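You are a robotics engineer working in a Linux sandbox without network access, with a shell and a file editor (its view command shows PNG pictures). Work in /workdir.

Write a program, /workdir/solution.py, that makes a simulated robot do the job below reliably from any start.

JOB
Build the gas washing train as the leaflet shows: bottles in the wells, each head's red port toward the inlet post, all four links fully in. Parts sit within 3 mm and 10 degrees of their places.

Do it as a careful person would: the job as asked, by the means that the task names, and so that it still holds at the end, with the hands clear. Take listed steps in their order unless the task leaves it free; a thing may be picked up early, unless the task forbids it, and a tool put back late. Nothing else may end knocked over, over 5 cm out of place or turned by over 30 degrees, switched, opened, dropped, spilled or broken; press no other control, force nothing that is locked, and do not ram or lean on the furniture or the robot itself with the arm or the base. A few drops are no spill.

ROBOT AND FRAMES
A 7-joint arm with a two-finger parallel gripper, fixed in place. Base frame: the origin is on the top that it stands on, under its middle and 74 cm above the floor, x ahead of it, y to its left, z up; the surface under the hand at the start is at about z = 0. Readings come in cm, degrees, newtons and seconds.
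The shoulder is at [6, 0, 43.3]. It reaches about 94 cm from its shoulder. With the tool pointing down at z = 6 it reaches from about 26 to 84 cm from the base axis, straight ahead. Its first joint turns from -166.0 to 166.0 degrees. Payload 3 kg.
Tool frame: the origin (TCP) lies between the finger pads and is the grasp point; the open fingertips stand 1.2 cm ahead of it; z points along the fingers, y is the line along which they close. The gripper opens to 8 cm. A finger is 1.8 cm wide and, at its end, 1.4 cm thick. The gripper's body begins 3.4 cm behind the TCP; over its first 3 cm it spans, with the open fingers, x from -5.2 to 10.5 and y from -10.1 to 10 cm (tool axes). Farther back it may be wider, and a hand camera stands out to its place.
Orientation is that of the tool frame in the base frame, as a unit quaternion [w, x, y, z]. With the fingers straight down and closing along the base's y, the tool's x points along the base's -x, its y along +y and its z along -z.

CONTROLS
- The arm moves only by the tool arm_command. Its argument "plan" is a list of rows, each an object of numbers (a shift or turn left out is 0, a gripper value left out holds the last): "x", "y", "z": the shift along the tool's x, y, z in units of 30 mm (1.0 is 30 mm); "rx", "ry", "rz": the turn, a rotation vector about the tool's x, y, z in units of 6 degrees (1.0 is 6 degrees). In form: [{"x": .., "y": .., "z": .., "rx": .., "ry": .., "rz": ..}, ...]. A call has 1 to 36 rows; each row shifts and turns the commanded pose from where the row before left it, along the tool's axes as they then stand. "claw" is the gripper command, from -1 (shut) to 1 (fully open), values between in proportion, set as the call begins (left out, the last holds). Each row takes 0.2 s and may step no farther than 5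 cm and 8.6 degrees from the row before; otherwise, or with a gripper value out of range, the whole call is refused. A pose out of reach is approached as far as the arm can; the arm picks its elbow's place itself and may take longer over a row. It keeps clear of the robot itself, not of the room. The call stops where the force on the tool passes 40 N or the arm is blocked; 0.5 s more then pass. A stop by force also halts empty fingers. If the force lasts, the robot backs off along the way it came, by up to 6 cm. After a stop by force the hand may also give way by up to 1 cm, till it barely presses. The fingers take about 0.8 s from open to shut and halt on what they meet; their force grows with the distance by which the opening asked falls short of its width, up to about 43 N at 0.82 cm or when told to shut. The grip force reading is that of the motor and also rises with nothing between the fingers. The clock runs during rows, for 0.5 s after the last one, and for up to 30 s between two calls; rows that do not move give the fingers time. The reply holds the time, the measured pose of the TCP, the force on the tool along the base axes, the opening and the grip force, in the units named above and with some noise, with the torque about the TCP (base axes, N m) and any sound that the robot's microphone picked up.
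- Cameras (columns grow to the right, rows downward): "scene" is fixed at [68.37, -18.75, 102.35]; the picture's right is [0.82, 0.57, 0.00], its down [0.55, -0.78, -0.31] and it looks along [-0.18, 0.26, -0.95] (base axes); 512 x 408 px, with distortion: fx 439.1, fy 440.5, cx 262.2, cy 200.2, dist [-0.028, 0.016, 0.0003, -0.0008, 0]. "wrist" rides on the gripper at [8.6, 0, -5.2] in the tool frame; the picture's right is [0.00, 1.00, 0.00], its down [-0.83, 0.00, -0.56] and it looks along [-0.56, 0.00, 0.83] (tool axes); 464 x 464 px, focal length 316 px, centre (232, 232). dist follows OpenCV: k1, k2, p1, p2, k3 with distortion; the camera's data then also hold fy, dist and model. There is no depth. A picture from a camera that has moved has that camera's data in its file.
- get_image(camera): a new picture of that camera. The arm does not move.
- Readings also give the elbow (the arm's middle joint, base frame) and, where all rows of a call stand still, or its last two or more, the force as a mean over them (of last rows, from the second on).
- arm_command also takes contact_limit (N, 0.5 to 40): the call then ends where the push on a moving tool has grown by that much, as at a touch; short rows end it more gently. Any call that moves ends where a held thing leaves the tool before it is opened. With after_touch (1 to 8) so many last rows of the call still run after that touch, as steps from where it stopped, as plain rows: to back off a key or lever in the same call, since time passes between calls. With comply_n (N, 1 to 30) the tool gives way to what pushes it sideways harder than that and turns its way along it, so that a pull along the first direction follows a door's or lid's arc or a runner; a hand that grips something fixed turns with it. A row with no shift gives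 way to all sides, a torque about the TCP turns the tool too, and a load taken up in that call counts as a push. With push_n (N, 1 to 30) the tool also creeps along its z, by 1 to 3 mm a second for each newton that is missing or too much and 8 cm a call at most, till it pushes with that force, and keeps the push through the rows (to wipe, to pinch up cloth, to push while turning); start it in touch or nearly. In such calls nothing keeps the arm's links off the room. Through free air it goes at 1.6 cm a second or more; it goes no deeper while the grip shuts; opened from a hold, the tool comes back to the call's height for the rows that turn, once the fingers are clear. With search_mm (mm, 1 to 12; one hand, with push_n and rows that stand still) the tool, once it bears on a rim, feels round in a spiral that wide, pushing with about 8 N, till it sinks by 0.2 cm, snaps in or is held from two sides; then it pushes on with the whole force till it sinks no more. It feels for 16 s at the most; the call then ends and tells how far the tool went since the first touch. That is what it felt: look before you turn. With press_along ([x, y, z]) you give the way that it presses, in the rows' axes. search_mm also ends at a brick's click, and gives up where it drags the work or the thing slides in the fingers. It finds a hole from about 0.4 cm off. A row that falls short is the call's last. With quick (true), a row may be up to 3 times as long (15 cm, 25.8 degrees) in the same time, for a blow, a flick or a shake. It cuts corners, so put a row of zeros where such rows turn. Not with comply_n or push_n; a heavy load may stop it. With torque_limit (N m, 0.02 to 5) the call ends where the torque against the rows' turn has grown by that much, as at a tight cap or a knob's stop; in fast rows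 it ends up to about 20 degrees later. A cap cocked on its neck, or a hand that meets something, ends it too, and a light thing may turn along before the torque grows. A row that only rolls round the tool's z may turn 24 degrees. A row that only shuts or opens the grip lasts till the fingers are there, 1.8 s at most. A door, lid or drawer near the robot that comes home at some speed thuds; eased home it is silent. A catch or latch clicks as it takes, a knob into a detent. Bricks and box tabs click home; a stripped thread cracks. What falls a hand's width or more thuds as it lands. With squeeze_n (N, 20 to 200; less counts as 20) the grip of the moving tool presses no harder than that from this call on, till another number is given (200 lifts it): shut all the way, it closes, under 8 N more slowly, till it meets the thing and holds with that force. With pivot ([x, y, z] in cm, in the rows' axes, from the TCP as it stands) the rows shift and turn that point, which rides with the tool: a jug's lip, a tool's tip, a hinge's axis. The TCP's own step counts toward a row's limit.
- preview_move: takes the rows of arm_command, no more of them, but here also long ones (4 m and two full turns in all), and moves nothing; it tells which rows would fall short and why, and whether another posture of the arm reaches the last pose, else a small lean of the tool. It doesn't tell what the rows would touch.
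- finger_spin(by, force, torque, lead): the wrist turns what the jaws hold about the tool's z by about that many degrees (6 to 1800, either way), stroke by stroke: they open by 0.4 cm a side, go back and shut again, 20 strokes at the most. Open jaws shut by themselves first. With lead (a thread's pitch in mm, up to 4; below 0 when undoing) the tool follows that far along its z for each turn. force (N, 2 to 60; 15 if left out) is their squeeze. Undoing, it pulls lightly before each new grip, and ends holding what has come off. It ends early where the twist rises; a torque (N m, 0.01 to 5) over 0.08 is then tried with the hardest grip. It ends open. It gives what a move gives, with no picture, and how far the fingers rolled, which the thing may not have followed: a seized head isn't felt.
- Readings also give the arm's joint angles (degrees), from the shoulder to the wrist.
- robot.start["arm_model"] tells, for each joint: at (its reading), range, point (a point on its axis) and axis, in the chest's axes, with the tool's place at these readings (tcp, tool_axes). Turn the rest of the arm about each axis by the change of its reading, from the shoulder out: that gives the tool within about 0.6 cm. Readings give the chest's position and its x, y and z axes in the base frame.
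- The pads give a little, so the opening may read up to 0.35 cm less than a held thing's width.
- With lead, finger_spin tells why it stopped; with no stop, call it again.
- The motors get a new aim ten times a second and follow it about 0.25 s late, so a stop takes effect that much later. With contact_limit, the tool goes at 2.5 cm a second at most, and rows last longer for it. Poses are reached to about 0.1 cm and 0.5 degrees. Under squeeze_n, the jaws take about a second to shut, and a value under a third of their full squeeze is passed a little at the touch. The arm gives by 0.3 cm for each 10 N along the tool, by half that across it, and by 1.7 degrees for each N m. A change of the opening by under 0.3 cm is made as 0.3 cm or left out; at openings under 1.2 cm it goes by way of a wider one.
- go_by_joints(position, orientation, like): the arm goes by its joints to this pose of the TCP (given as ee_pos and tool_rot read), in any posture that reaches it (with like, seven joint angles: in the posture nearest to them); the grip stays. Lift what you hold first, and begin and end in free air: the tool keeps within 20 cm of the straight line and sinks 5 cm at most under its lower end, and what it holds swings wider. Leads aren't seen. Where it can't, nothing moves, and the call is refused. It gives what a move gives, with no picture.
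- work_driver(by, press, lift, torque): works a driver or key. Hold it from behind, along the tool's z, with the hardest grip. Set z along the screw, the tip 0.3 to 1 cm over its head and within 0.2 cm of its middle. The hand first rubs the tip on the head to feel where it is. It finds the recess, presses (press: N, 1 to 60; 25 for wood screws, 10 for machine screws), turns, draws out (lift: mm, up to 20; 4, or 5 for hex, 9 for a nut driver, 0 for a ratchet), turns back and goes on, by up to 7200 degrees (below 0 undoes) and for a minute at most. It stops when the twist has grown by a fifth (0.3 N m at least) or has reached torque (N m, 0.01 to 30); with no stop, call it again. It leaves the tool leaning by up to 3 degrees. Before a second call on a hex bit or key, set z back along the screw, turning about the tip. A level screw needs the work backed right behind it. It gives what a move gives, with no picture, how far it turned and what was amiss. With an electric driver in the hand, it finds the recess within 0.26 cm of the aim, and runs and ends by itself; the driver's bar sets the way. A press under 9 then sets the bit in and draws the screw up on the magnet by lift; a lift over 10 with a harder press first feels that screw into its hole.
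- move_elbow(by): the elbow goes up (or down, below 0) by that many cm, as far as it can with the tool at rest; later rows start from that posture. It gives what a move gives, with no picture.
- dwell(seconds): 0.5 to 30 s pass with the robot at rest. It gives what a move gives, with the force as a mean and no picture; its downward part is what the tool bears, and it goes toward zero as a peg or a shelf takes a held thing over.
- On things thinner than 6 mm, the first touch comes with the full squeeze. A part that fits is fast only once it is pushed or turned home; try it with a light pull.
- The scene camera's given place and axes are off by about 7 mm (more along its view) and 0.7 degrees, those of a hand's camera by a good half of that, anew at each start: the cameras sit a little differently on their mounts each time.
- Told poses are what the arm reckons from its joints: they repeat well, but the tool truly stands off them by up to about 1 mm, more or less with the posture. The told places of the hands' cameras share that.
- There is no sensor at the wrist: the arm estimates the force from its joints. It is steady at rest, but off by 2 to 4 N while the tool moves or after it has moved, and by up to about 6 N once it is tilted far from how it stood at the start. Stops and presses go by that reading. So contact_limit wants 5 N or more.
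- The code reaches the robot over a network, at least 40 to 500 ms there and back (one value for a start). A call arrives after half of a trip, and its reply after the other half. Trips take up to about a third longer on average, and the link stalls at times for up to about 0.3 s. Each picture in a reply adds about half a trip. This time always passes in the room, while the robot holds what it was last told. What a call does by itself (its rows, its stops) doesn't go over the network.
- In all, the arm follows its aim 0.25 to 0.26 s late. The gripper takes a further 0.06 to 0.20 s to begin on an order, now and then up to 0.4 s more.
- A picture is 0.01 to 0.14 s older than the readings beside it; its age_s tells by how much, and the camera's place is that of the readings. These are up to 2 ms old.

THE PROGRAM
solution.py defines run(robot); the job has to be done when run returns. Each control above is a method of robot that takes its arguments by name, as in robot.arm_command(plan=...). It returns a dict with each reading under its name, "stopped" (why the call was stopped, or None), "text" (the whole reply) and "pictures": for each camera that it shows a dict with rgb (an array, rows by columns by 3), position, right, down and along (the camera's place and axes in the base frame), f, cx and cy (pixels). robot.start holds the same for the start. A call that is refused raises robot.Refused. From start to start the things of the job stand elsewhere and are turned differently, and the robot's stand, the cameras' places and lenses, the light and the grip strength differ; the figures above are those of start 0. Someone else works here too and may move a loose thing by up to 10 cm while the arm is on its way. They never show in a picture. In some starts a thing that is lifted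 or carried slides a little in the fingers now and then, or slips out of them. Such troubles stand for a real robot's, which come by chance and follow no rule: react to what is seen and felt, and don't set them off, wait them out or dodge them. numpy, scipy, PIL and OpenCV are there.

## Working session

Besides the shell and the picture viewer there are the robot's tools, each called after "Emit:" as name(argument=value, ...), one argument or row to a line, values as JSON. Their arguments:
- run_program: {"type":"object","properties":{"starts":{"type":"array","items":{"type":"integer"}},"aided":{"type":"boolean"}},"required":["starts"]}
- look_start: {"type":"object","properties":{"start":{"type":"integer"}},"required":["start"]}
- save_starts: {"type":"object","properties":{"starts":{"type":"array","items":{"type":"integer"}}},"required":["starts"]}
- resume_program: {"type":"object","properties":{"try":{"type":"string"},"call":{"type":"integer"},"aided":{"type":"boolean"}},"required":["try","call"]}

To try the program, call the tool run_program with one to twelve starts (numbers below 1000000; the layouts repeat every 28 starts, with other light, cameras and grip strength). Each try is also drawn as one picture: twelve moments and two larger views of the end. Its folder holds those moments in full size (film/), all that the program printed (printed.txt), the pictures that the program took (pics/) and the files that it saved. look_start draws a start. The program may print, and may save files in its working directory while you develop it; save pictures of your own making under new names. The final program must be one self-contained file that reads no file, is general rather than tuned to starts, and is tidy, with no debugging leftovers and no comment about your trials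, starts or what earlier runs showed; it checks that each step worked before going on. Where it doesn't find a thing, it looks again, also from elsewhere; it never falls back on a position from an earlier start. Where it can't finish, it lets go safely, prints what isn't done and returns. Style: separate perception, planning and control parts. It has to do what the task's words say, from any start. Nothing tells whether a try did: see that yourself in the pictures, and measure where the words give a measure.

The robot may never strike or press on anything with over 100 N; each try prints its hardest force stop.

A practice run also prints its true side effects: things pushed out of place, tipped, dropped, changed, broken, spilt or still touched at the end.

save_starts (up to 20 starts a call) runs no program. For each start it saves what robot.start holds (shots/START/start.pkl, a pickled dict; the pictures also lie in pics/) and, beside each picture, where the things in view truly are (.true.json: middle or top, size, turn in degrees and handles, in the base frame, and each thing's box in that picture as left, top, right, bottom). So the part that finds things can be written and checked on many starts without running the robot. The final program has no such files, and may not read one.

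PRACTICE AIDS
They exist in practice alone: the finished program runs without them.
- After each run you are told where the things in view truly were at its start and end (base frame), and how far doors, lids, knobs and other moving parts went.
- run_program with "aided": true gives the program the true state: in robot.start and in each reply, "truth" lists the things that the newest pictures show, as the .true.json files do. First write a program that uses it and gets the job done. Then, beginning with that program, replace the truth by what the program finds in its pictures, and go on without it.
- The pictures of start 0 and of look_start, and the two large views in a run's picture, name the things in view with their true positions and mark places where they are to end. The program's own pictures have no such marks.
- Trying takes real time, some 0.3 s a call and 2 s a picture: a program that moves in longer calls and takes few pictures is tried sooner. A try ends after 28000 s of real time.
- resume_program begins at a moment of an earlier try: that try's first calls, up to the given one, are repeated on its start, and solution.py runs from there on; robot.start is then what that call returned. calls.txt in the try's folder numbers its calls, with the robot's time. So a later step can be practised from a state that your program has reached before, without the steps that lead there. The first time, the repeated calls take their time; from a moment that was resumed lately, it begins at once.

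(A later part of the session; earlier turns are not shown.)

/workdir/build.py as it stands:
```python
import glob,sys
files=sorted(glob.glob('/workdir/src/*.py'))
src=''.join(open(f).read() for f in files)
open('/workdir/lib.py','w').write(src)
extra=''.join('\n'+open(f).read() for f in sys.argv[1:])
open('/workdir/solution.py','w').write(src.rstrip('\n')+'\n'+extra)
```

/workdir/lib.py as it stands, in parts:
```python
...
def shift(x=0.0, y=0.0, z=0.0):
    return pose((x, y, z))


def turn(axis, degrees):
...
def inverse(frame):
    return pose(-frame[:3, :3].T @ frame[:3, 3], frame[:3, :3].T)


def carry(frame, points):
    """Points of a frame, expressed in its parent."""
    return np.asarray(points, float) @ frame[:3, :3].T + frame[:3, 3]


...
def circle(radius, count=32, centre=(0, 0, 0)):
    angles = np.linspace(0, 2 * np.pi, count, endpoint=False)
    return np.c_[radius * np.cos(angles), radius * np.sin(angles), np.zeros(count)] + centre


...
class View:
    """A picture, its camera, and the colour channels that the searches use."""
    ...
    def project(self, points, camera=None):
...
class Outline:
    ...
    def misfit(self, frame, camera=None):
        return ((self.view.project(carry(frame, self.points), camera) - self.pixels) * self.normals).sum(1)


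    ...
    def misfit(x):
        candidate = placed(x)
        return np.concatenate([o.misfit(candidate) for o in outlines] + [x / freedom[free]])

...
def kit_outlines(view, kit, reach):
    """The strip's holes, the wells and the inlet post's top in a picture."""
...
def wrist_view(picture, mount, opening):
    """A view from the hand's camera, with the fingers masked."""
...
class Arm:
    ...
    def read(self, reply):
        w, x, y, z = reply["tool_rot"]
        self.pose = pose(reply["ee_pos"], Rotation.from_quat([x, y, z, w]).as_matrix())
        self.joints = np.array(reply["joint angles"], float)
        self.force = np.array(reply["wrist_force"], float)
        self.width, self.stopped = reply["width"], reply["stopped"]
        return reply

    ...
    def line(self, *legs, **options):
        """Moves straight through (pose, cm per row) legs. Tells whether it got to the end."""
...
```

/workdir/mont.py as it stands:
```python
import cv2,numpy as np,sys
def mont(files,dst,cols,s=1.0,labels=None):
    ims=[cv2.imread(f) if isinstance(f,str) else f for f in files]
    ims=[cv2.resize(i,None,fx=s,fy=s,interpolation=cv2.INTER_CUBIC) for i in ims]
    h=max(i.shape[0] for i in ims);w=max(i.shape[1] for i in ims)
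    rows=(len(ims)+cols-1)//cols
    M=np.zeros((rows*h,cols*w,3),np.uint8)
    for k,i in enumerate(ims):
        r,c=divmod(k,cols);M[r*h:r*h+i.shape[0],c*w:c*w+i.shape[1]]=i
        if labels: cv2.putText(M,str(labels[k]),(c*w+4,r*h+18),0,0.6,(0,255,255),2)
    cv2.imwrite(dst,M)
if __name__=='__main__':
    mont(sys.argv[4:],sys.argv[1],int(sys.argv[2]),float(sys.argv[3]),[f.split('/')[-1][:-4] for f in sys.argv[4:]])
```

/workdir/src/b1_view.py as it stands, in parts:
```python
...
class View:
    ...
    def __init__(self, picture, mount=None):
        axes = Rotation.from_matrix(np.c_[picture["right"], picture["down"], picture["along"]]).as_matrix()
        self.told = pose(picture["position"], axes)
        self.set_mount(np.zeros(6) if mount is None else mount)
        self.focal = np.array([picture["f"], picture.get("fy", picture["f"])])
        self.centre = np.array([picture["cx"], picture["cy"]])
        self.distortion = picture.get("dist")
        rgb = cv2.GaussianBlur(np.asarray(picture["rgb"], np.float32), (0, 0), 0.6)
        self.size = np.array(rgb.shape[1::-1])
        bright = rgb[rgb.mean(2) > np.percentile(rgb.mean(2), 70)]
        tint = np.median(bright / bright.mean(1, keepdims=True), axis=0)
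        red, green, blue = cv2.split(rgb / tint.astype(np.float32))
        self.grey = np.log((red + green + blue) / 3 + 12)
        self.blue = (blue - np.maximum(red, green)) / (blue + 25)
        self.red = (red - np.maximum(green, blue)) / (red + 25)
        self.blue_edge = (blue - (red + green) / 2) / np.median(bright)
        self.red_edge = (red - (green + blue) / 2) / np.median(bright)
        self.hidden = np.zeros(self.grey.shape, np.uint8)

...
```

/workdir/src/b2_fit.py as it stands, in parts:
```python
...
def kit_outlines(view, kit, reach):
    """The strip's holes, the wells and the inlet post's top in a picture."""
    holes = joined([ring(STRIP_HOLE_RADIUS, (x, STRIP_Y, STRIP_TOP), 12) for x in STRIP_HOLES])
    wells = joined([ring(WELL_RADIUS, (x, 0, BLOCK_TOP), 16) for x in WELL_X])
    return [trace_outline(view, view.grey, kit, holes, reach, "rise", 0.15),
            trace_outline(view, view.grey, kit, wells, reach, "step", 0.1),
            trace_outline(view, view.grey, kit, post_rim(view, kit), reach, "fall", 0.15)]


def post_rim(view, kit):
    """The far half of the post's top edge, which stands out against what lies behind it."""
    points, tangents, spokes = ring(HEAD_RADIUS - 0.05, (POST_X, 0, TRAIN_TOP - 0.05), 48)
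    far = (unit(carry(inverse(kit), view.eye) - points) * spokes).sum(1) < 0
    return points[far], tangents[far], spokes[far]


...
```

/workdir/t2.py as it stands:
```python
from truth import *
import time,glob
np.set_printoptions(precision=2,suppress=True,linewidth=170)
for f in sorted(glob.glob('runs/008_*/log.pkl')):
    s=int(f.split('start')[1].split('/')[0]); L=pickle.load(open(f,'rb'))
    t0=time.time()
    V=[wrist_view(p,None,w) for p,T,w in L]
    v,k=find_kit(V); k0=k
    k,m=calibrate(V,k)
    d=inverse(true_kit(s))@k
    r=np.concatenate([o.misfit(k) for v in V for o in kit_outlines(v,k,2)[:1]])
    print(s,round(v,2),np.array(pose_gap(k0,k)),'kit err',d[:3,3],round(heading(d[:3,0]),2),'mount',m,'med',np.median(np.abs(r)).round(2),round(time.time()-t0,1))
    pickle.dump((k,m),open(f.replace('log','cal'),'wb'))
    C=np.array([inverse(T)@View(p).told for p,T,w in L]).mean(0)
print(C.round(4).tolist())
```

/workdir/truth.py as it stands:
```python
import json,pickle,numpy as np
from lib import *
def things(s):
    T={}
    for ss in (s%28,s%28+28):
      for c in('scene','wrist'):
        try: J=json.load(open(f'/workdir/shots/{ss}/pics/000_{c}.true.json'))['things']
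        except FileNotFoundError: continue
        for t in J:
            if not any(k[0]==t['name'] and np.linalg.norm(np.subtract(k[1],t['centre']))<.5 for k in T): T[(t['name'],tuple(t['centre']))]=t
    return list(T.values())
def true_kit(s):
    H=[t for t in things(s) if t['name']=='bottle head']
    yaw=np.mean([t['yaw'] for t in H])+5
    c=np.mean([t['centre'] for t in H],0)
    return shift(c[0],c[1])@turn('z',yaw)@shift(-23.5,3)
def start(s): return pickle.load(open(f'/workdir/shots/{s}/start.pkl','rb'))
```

```bash
cd /workdir && cat > t3.py <<'E'
from truth import *
from mont import mont
import glob
np.set_printoptions(precision=2,suppress=True,linewidth=170)
ims=[]
for s in (11,13,17,9):
    f=f'runs/008_start{s}/log.pkl'; L=pickle.load(open(f,'rb'))
    k,m=pickle.load(open(f.replace('log','cal'),'rb'))
    V=[wrist_view(p,m,w) for p,T,w in L]
    for j in range(3):
        r=[kit_outlines(v,k,2)[j].misfit(k) for v in V]
        print(s,j,np.array([np.median(x) if len(x) else 9 for x in r]))
    v=V[4]; im=cv2.resize(L[4][0]['rgb'][...,::-1].copy(),None,fx=4,fy=4,interpolation=cv2.INTER_CUBIC)
    for o in kit_outlines(v,k,2):
        for p in o.pixels: cv2.circle(im,tuple(np.rint(p*4+1.5).astype(int)),1,(0,0,255),-1)
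        for p in v.project(carry(k,o.points)): cv2.circle(im,tuple(np.rint(p*4+1.5).astype(int)),1,(0,255,0),-1)
    c=np.rint(v.project(carry(k,[-7,-6,2]))*4).astype(int)
    ims.append(im[max(0,c[1]-450):c[1]+450,max(0,c[0]-450):c[0]+450])
mont(ims,'v/a.png',2,0.9,None)
E
python3 t3.py
```

```text
11 0 [0.1  0.24 0.16 0.25 0.17 0.02 0.08 0.3  0.25 0.09]
11 1 [-0.12  0.84 -0.14 -0.07 -0.24 -0.4  -0.15  0.04 -0.02 -0.14]
11 2 [-1.   -0.57 -0.12 -0.49 -0.54 -0.97  9.    9.    9.    9.  ]
13 0 [0.99 0.94 0.97 1.01 0.79 0.79 0.7  1.   0.98 0.93]
13 1 [ 0.04  0.2   0.16  0.37 -0.1  -0.39  0.06  0.34  0.6   0.1 ]
13 2 [-0.63 -0.34 -0.59 -0.75 -0.18 -0.28  9.    9.    9.    9.  ]
17 0 [0.98 0.93 1.   1.17 0.86 0.96 0.72 1.03 1.03 0.97]
17 1 [ 0.88  0.63  0.33  0.22 -0.23 -0.58  0.17  0.55  0.22  0.12]
17 2 [-1.01 -0.23 -0.65 -0.52 -0.16  0.59  9.    9.    9.    9.  ]
9 0 [1.18 1.24 2.   1.16 1.09 1.11 0.86 1.25 1.12 1.05]
9 1 [ 0.27  0.14  0.04  0.18  0.02 -0.22  0.23  0.5   0.62  0.11]
9 2 [-0.57 -1.06 -1.74 -0.5  -0.24 -2.    9.    9.    9.    9.  ]
```

View /workdir/v/a.png

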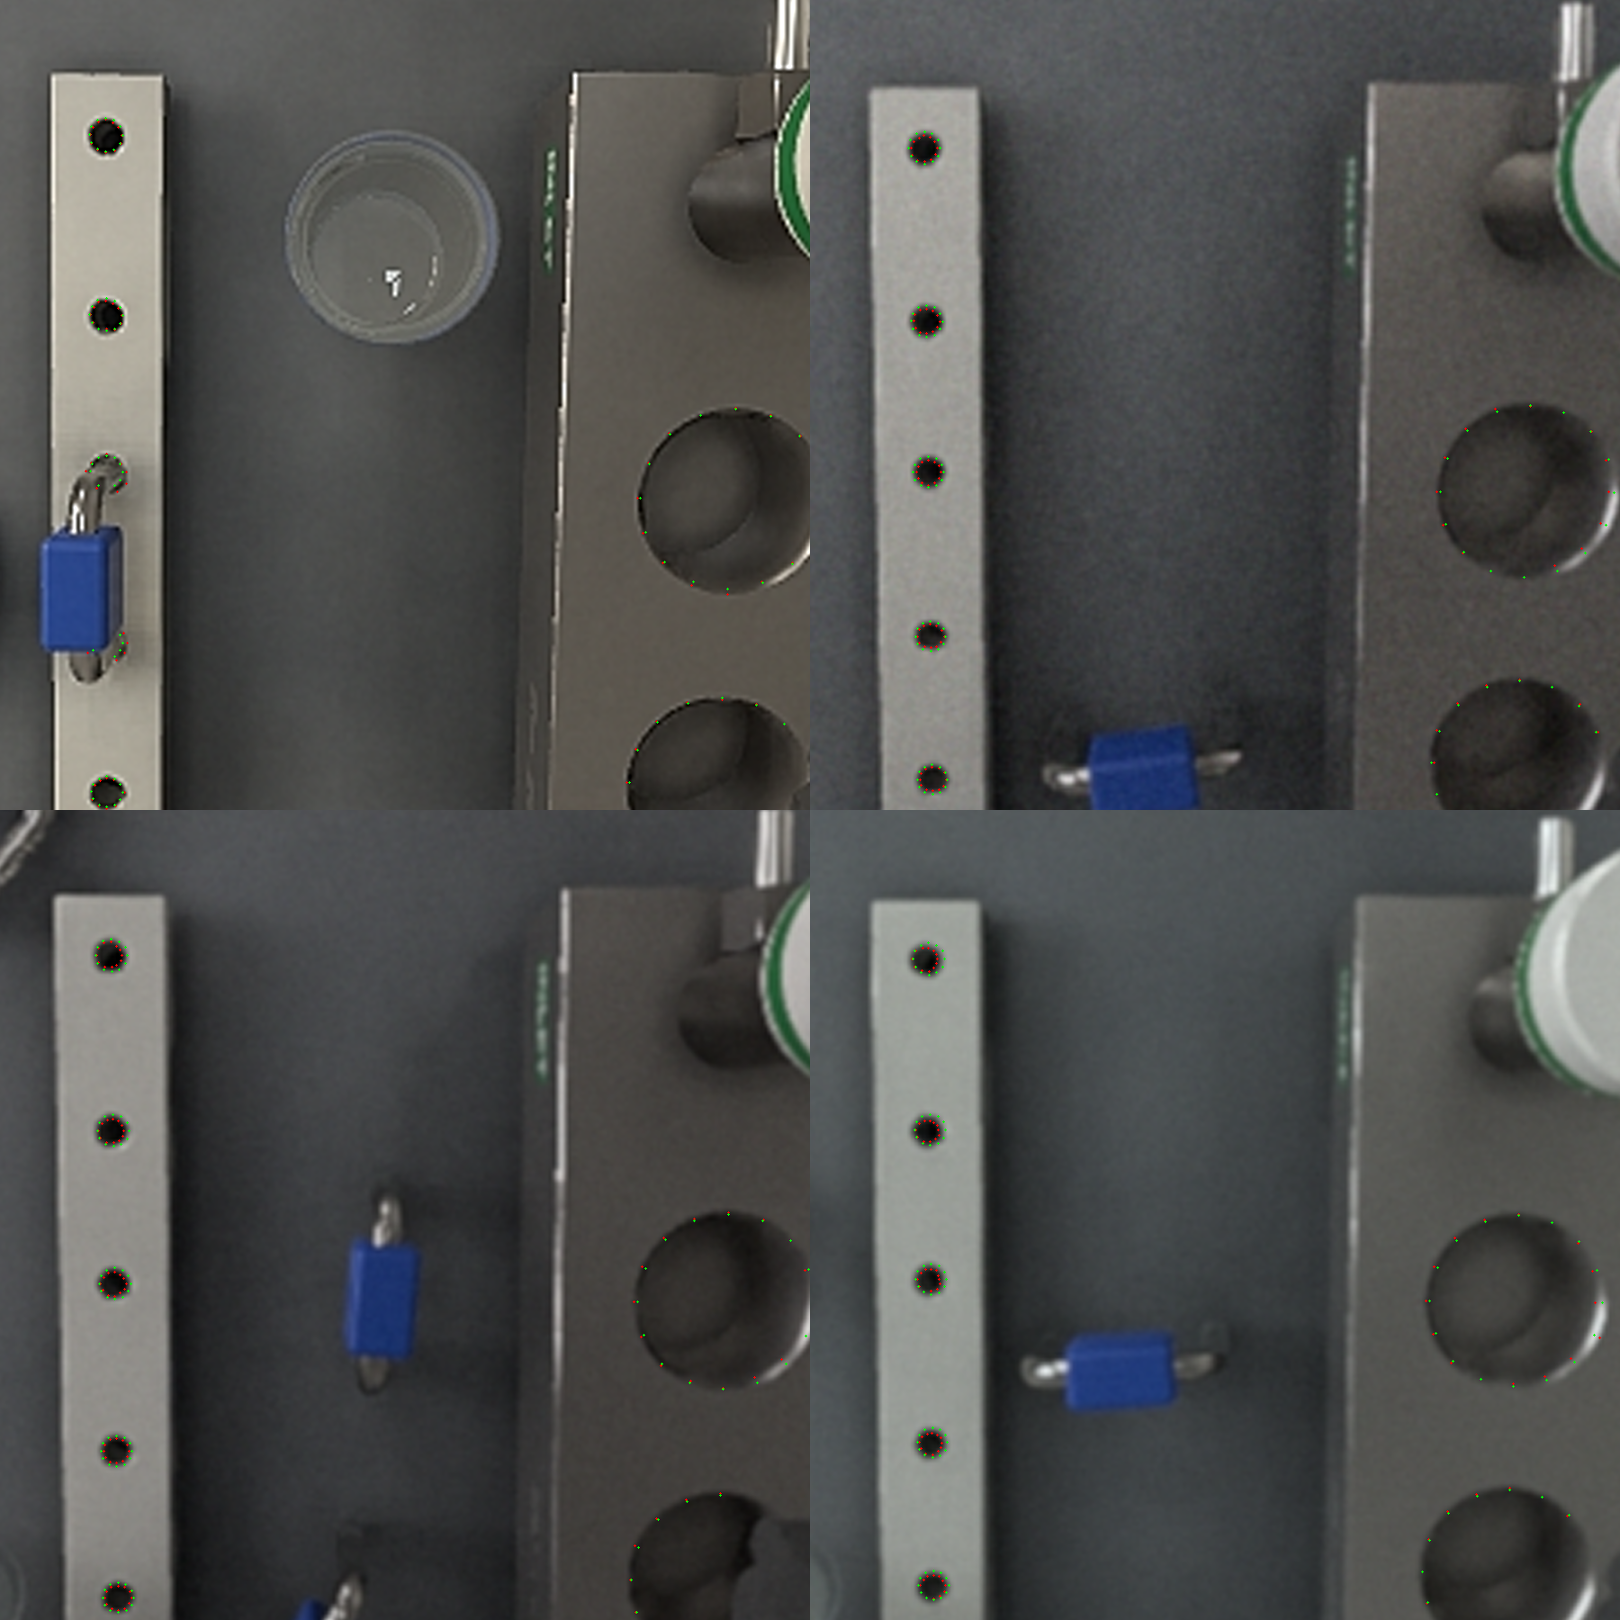

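```bash
cd /workdir && python3 - <<'E'
import re
s=open('src/b1_view.py').read()
s=s.replace("""        self.blue = (blue""","""        self.light = (red + green + blue) / 3 / np.median(bright)
        self.blue = (blue""")
open('src/b1_view.py','w').write(s)
s=open('src/b2_fit.py').read()
s=s.replace('view.grey, kit, holes, reach, "rise", 0.15','view.light, kit, holes, reach, "rise", 0.08').replace('view.grey, kit, wells, reach, "step", 0.1','view.light, kit, wells, reach, "step", 0.025').replace('view.grey, kit, post_rim(view, kit), reach, "fall", 0.15','view.light, kit, post_rim(view, kit), reach, "fall", 0.08')
open('src/b2_fit.py','w').write(s)
E
python3 build.py; python3 t2.py; python3 t3.py
python3 - <<'E'
import pickle
from mont import mont
L=pickle.load(open('/workdir/runs/008_start1/log.pkl','rb'))
mont([p['rgb'][...,::-1].copy() for p,T,w in L],'/workdir/v/a.png',4,1.0,None)
E
```

```text
1 0.51 [0.1  0.08] kit err [ 0.04 -0.11 -0.01] -0.08 mount [ 0.13 -0.05  0.78 -0.04 -0.07  0.08] med 0.16 3.7
11 0.49 [0.13 0.97] kit err [-0.08 -0.05  0.01] -0.03 mount [-0.01  0.46  0.32 -0.21 -0.4  -0.05] med 0.22 3.8
13 0.46 [0.32 0.  ] kit err [ 0.12  0.01 -0.08] -0.0 mount [-0.46  0.06 -0.68 -0.31 -0.07 -0.29] med 0.31 4.0
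17 0.53 [0.24 0.02] kit err [-0.09  0.01 -0.07] -0.02 mount [ 0.02  0.4  -0.25  0.53  0.14 -0.19] med 0.38 4.3
20 0.52 [0.25 0.04] kit err [-0.03  0.06  0.04] 0.04 mount [ 0.03 -0.25 -0.27 -0.07 -0.24  0.19] med 0.42 3.7
23 0.49 [0.41 0.03] kit err [ 0.05 -0.11 -0.02] -0.03 mount [ 0.11 -0.11 -0.46  0.19 -0.14 -0.02] med 0.2 3.7
24 0.52 [0.35 0.08] kit err [ 0.11 -0.03 -0.02] -0.08 mount [-0.17 -0.16  0.06  0.07  0.13 -0.31] med 0.29 4.1
6 0.52 [0.4  0.04] kit err [-0.06 -0.09  0.  ] -0.04 mount [-0.18 -0.34 -0.77 -0.08  0.05  0.26] med 0.39 3.8
7 0.5 [0.4  0.95] kit err [-0.04 -0.    0.  ] 0.05 mount [-0.12  0.19 -0.55 -0.18 -0.05 -0.11] med 0.19 3.9
9 0.47 [0.55 0.98] kit err [ 0.09 -0.09  0.05] -0.02 mount [ 0.14  0.06 -1.4   0.51 -0.26  0.38] med 0.47 3.9
[[0.0005, -0.8271, -0.5621, 8.3911], [1.0, 0.0011, -0.0007, -0.0417], [0.0012, -0.5621, 0.8271, -4.8308], [0.0, 0.0, 0.0, 1.0]]
11 0 [-0.17  0.   -0.04 -0.06 -0.15 -0.26 -0.11 -0.07 -0.11 -0.18]
11 1 [-0.23  0.63 -0.21 -0.22 -0.33 -0.45 -0.28 -0.09 -0.34 -0.29]
11 2 [-0.83 -0.47 -0.03 -0.41 -0.59 -0.98  0.57  9.    9.    9.  ]
13 0 [0.43 0.42 0.22 0.48 0.22 0.22 0.27 0.39 0.38 0.26]
13 1 [-0.18 -0.11 -0.12  0.18 -0.3  -0.6   0.01  0.    0.18 -0.32]
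13 2 [-0.5  -0.28 -0.45 -0.67 -0.41 -0.34  0.56  9.    9.    9.  ]
17 0 [0.45 0.3  0.38 0.47 0.27 0.23 0.38 0.41 0.39 0.23]
17 1 [ 0.61  0.4   0.05  0.01 -0.35 -0.75  0.04  0.2  -0.04 -0.1 ]
17 2 [-0.73 -0.4  -0.63 -0.53 -1.05 -0.32  9.    9.    9.    9.  ]
9 0 [0.53 0.47 0.7  0.63 0.37 0.4  0.41 0.54 0.82 0.23]
9 1 [ 0.12 -0.35 -0.07  0.02 -0.23 -0.27  0.03  0.18  0.26 -0.17]
9 2 [-0.71 -0.5  -0.72 -0.55 -0.45 -0.79  9.    9.    9.    9.  ]
```

View /workdir/v/a.png

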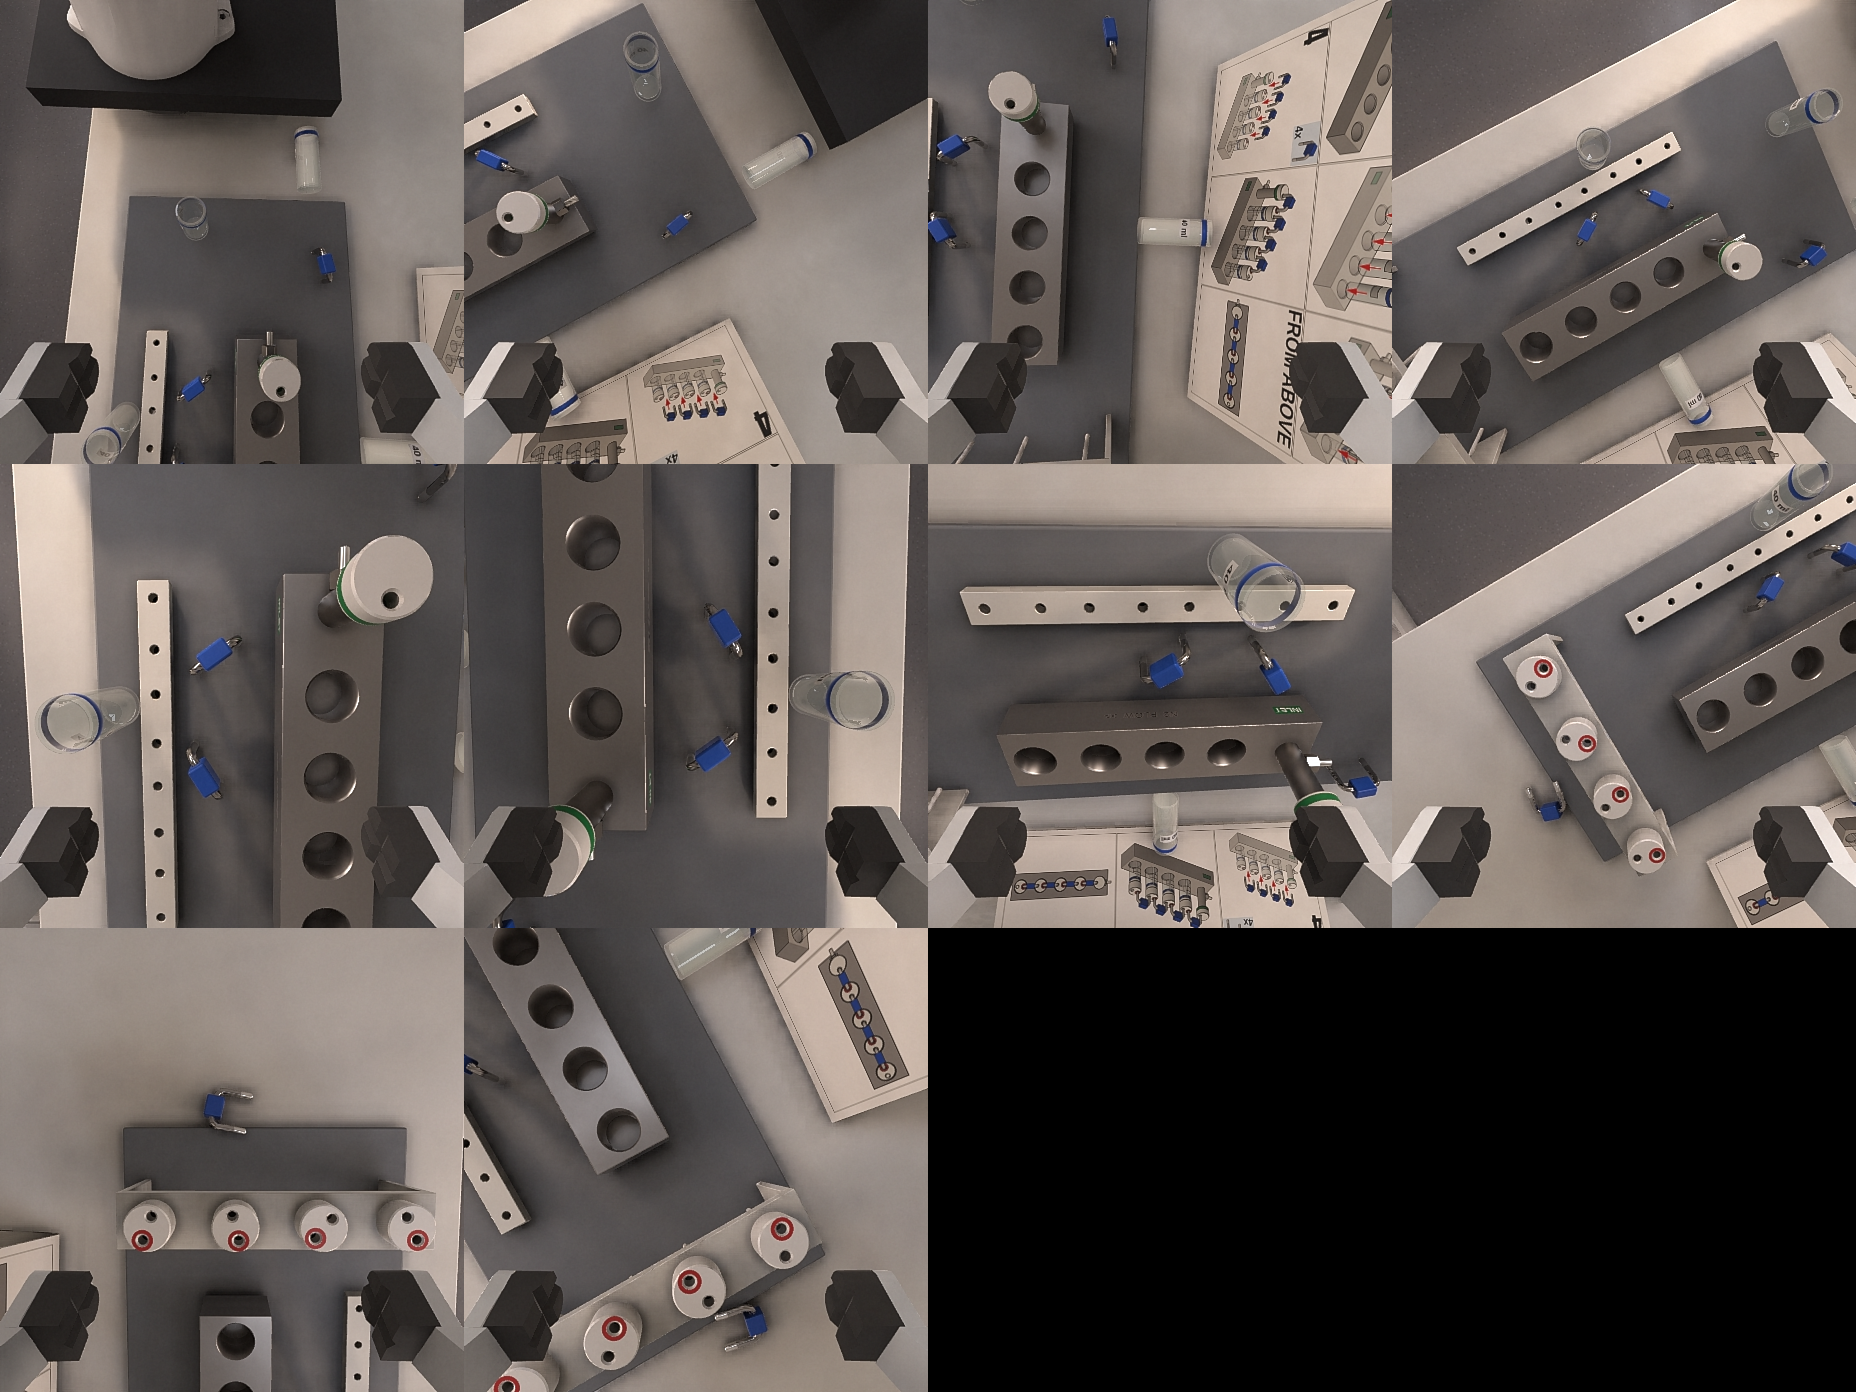

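```bash
cd /workdir && cat > t3.py <<'E'
from truth import *
from mont import mont
ims=[]
for s in (1,11,13,9,6,24):
    f=f'runs/008_start{s}/log.pkl'; L=pickle.load(open(f,'rb'))
    k,m=pickle.load(open(f.replace('log','cal'),'rb'))
    p,T,w=L[7]
    C=np.array([inverse(T)@View(p).told for p,T,w in L]).mean(0)
    v=View(p,m); tool=v.told@np.linalg.inv(C)
    im=cv2.resize(np.clip(p['rgb'][...,::-1]*1.5,0,255).astype(np.uint8),None,fx=3,fy=3,interpolation=cv2.INTER_CUBIC)
    for sd in (-1,1):
        for x,y,z in [(.9,0,1.2),(-.9,0,1.2),(.9,0,-.6),(-.9,0,-.6),(.9,1.4,1.2),(.9,1.4,-.6)]:
            q=v.project(carry(tool,[x,sd*(4+y),z])); cv2.circle(im,tuple(np.rint(q*3+1).astype(int)),3,(0,0,255),-1)
    ims.append(np.hstack([im[960:1392,:420],im[960:1392,-420:]]))
mont(ims,'v/a.png',2,1.0,None)
E
python3 t3.py
```

```text
(no output)
```

View /workdir/v/a.png

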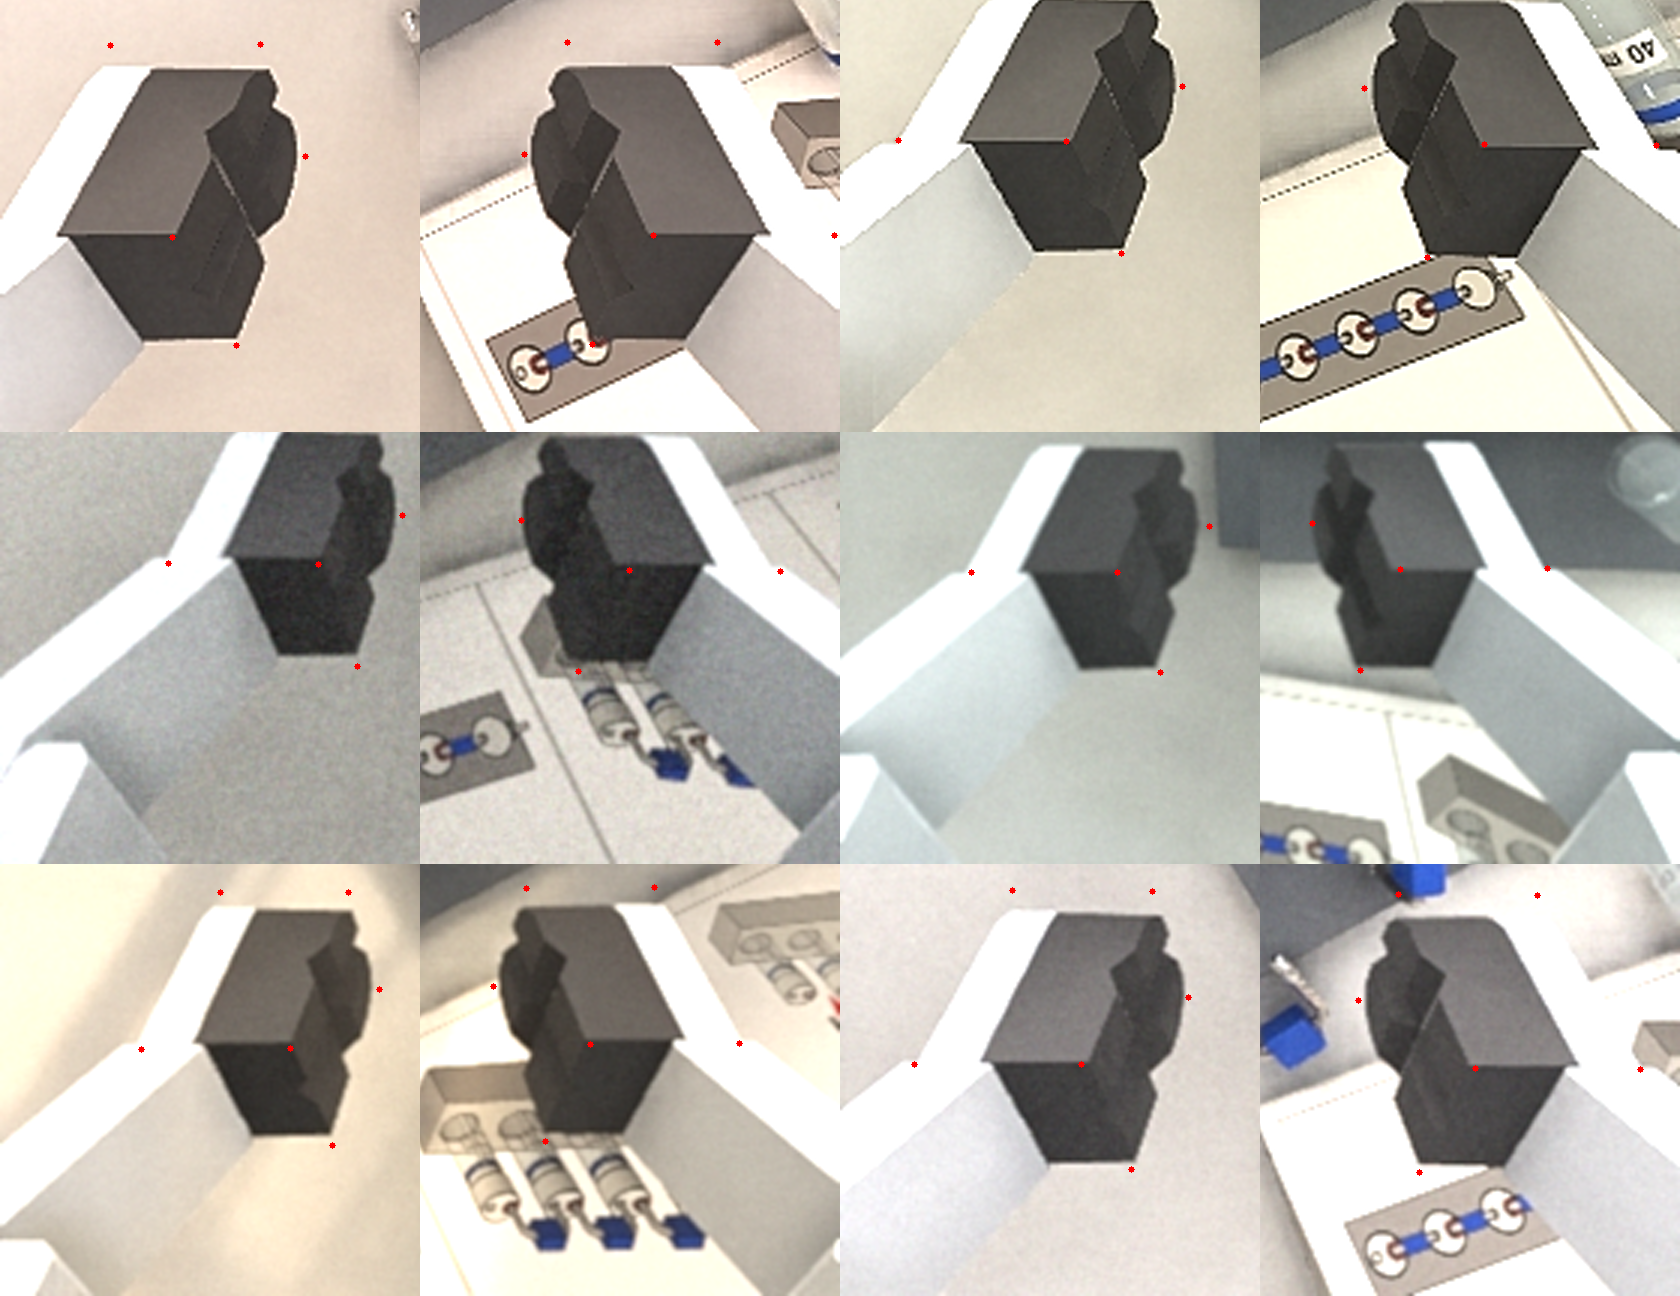

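```bash
cd /workdir
cat >> truth.py <<'E'
def survey(s,run='008'):
    f=f'/workdir/runs/{run}_start{s}/log.pkl'; L=pickle.load(open(f,'rb'))
    k,m=pickle.load(open(f.replace('log','cal'),'rb'))
    V=[wrist_view(p,m,w) for p,T,w in L]
    for v,l in zip(V,L): v.rgb=l[0]['rgb']
    return k,V
np.set_printoptions(precision=2,suppress=True,linewidth=170)
E
python3 - <<'E'
from truth import *
for t in things(1): print(t)
E
```

```text
{'name': 'gas washing bottle', 'centre': [50.0, -1.9, 5.3], 'size': [3.2, 3.2, 8.6], 'yaw': 98.0, 'tilt': 0, 'foot_top_z': [1.0, 9.6], 'box': [279, 221, 296, 245]}
{'name': 'bottle head', 'centre': [78.0, 1.4, 6.9], 'size': [3.4, 3.4, 9.0], 'yaw': 25.0, 'tilt': 0, 'foot_top_z': [2.4, 11.4], 'box': [401, 184, 424, 208]}
{'name': 'tube link', 'centre': [32.6, 20.9, 3.3], 'size': [4.6, 1.3, 4.5], 'yaw': 13.0, 'tilt': 0, 'foot_top_z': [1.0, 5.5], 'box': [188, 148, 207, 163]}
{'name': 'gas washing bottle', 'centre': [18.1, 20.0, 1.6], 'size': [3.2, 3.2, 8.6], 'yaw': -89.0, 'tilt': 90, 'foot_top_z': [-0.7, 3.9], 'box': [119, 161, 158, 180]}
{'name': 'bottle head', 'centre': [78.0, 7.6, 6.9], 'size': [3.4, 3.4, 9.0], 'yaw': -40.0, 'tilt': 0, 'foot_top_z': [2.4, 11.4], 'box': [393, 158, 417, 179]}
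{'name': 'tube link', 'centre': [54.6, 5.1, 3.3], 'size': [4.6, 1.3, 4.5], 'yaw': -148.0, 'tilt': 0, 'foot_top_z': [1.0, 5.5], 'box': [293, 196, 309, 214]}
{'name': 'gas washing bottle', 'centre': [53.7, 29.3, 2.3], 'size': [3.2, 3.2, 8.6], 'yaw': -3.0, 'tilt': 80, 'foot_top_z': [-0.5, 5.1], 'box': [271, 95, 289, 133]}
{'name': 'bottle head', 'centre': [78.0, 13.8, 6.9], 'size': [3.4, 3.4, 9.0], 'yaw': 15.0, 'tilt': 0, 'foot_top_z': [2.4, 11.4], 'box': [388, 132, 409, 158]}
{'name': 'tube link', 'centre': [46.1, 5.9, 3.3], 'size': [4.6, 1.3, 4.5], 'yaw': 126.0, 'tilt': 0, 'foot_top_z': [1.0, 5.5], 'box': [256, 199, 271, 216]}
{'name': 'gas washing bottle', 'centre': [27.8, 5.2, 5.3], 'size': [3.2, 3.2, 8.6], 'yaw': 0.0, 'tilt': 0, 'foot_top_z': [1.0, 9.6], 'box': [171, 205, 193, 230]}
{'name': 'bottle head', 'centre': [78.0, 20.0, 6.9], 'size': [3.4, 3.4, 9.0], 'yaw': -20.0, 'tilt': 0, 'foot_top_z': [2.4, 11.4], 'box': [381, 108, 402, 134]}
{'name': 'tube link', 'centre': [87.3, 14.5, 0.9], 'size': [4.6, 1.3, 4.5], 'yaw': -11.0, 'tilt': 90, 'foot_top_z': [-0.3, 2.0], 'box': [417, 141, 435, 160]}
{'name': 'gas train leaflet', 'centre': [53.8, 42.9, 13.3], 'size': [42.0, 19.3, 26.5], 'yaw': -3.0, 'tilt': 0, 'foot_top_z': [0.0, 26.5], 'box': [175, -13, 366, 113]}
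{'name': 'bottle block', 'centre': [54.0, 13.7, 6.9], 'size': [28.2, 6.6, 11.8], 'yaw': 0.0, 'tilt': 0, 'foot_top_z': [1.0, 12.8], 'box': [231, 145, 355, 194]}
{'name': 'gas train kit board', 'centre': [54.5, 10.7, 4.7], 'size': [62.0, 29.0, 9.4], 'yaw': 0.0, 'tilt': 0, 'foot_top_z': [0.0, 9.4], 'box': [144, 130, 418, 374]}
```

```bash
cd /workdir && cat > t3.py <<'E'
from truth import *
from mont import mont
ims=[]
for s in (1,13,24):
    k,V=survey(s)
    t=[t for t in things(s) if 'leaflet' in t['name']][0]
    F=shift(t['centre'][0],t['centre'][1])@turn('z',t['yaw'])@shift(y=-19.3/2)
    P=F@turn('x',np.degrees(np.arctan2(26.5,19.3)))
    u,w=np.meshgrid(np.arange(-24,24,.06),np.arange(24,-3,-.06))
    pts=carry(P,np.stack([u,w,0*u],-1))
    for j in (2,6):
        v=V[j]; px=v.project(pts).astype(np.float32)
        im=cv2.remap(v.rgb[...,::-1].copy(),px[...,0],px[...,1],cv2.INTER_CUBIC)
        for a in (-21,21,0): cv2.line(im,(int((a+24)/.06),0),(int((a+24)/.06),450),(0,0,255))
        cv2.line(im,(0,400),(800,400),(0,0,255)); ims.append(im)
mont(ims,'v/a.png',2,1.0,None)
E
python3 t3.py
```

```text
Traceback (most recent call last):
  File "/workdir/t3.py", line 6, in <module>
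    t=[t for t in things(s) if 'leaflet' in t['name']][0]
      ~~~~~~~~~~~~~~~~~~~~~~~~~~~~~~~~~~~~~~~~~~~~~~~~^^^
IndexError: list index out of range
```

View /workdir/v/a.png

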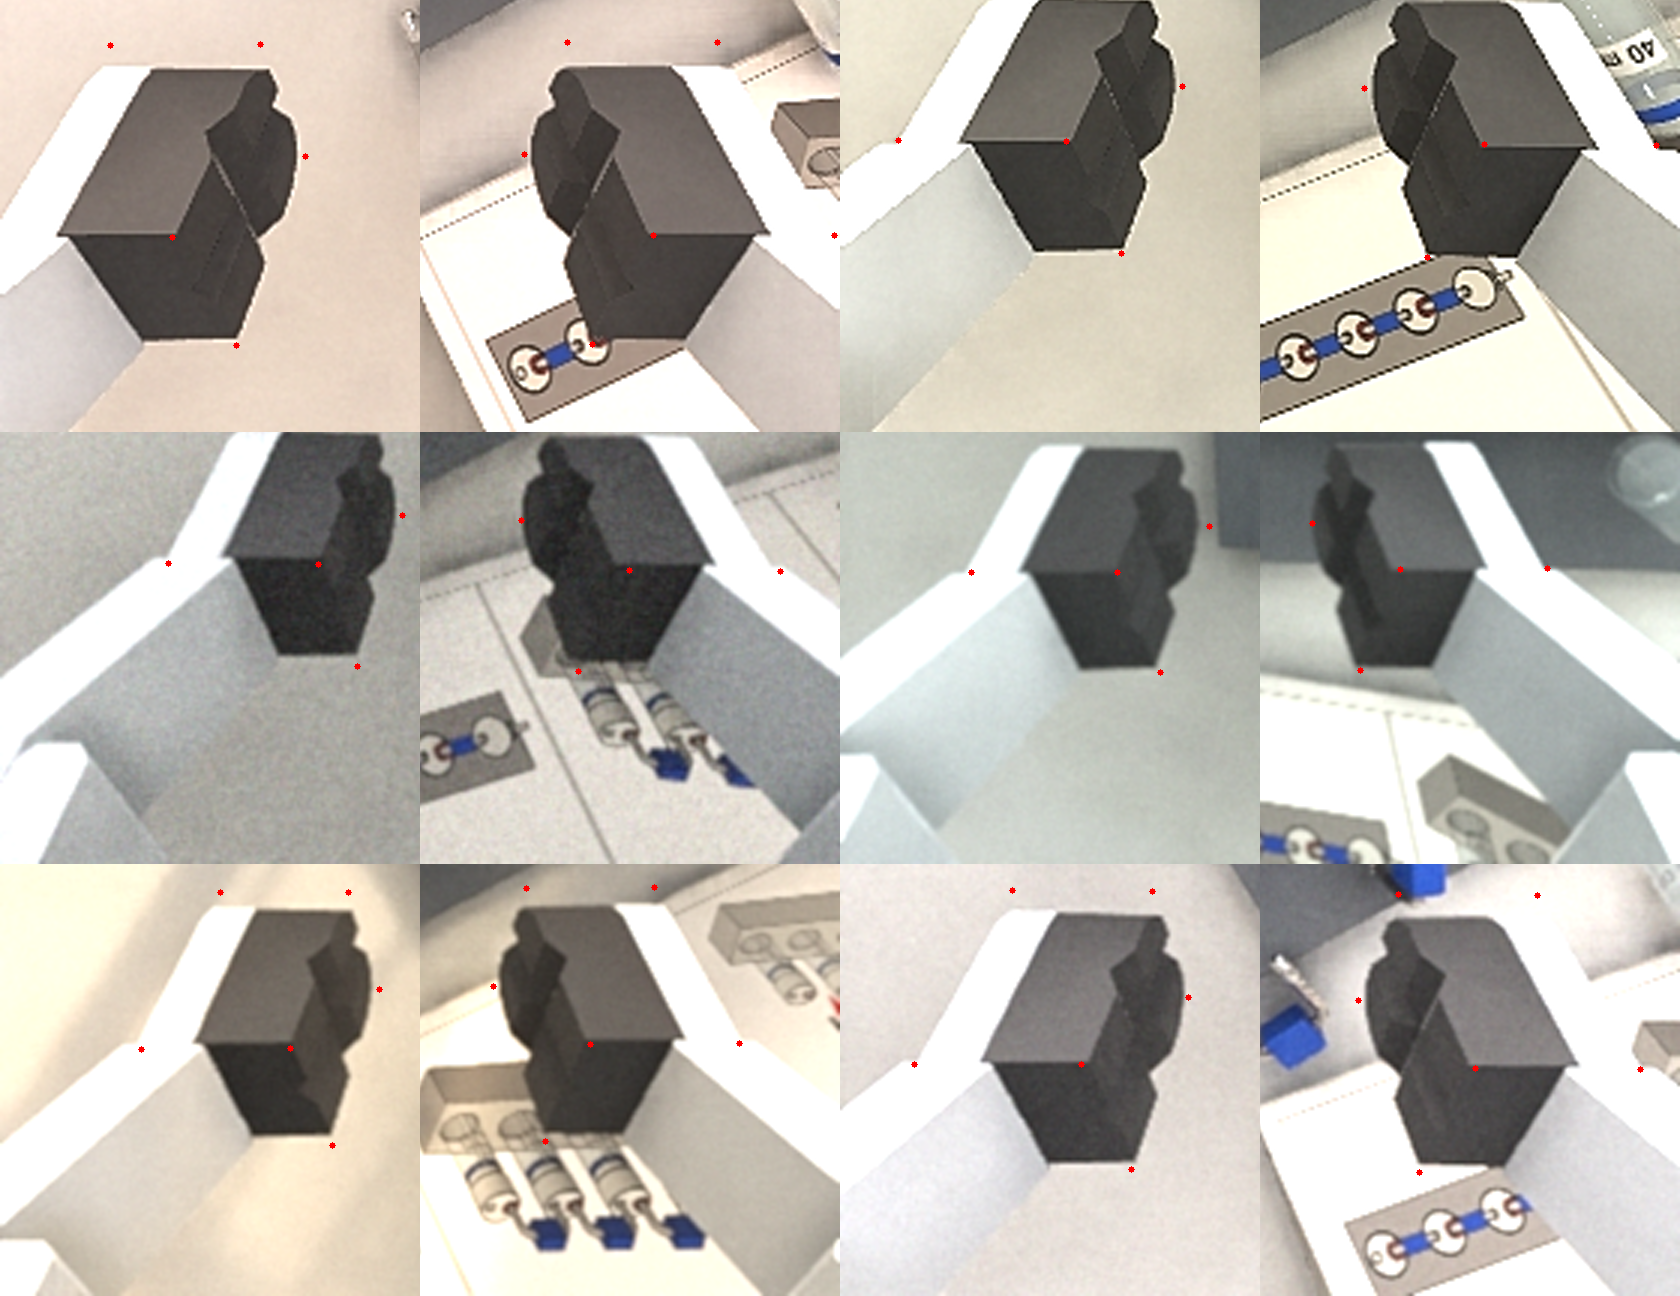

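```bash
cd /workdir && python3 - <<'E'
from truth import *
print([s for s in range(28) if any('leaflet' in t['name'] for t in things(s))])
E
sed -i 's/for s in (1,13,24):/for s in [s for s in (1,13,24,6,7,9,11) if any("leaflet" in t["name"] for t in things(s))][:2]:/' t3.py && python3 t3.py && echo ok
```

```text
[0, 1, 3, 6, 7, 8, 9, 14, 15, 16, 18, 20, 21, 23, 24, 25]
ok
```

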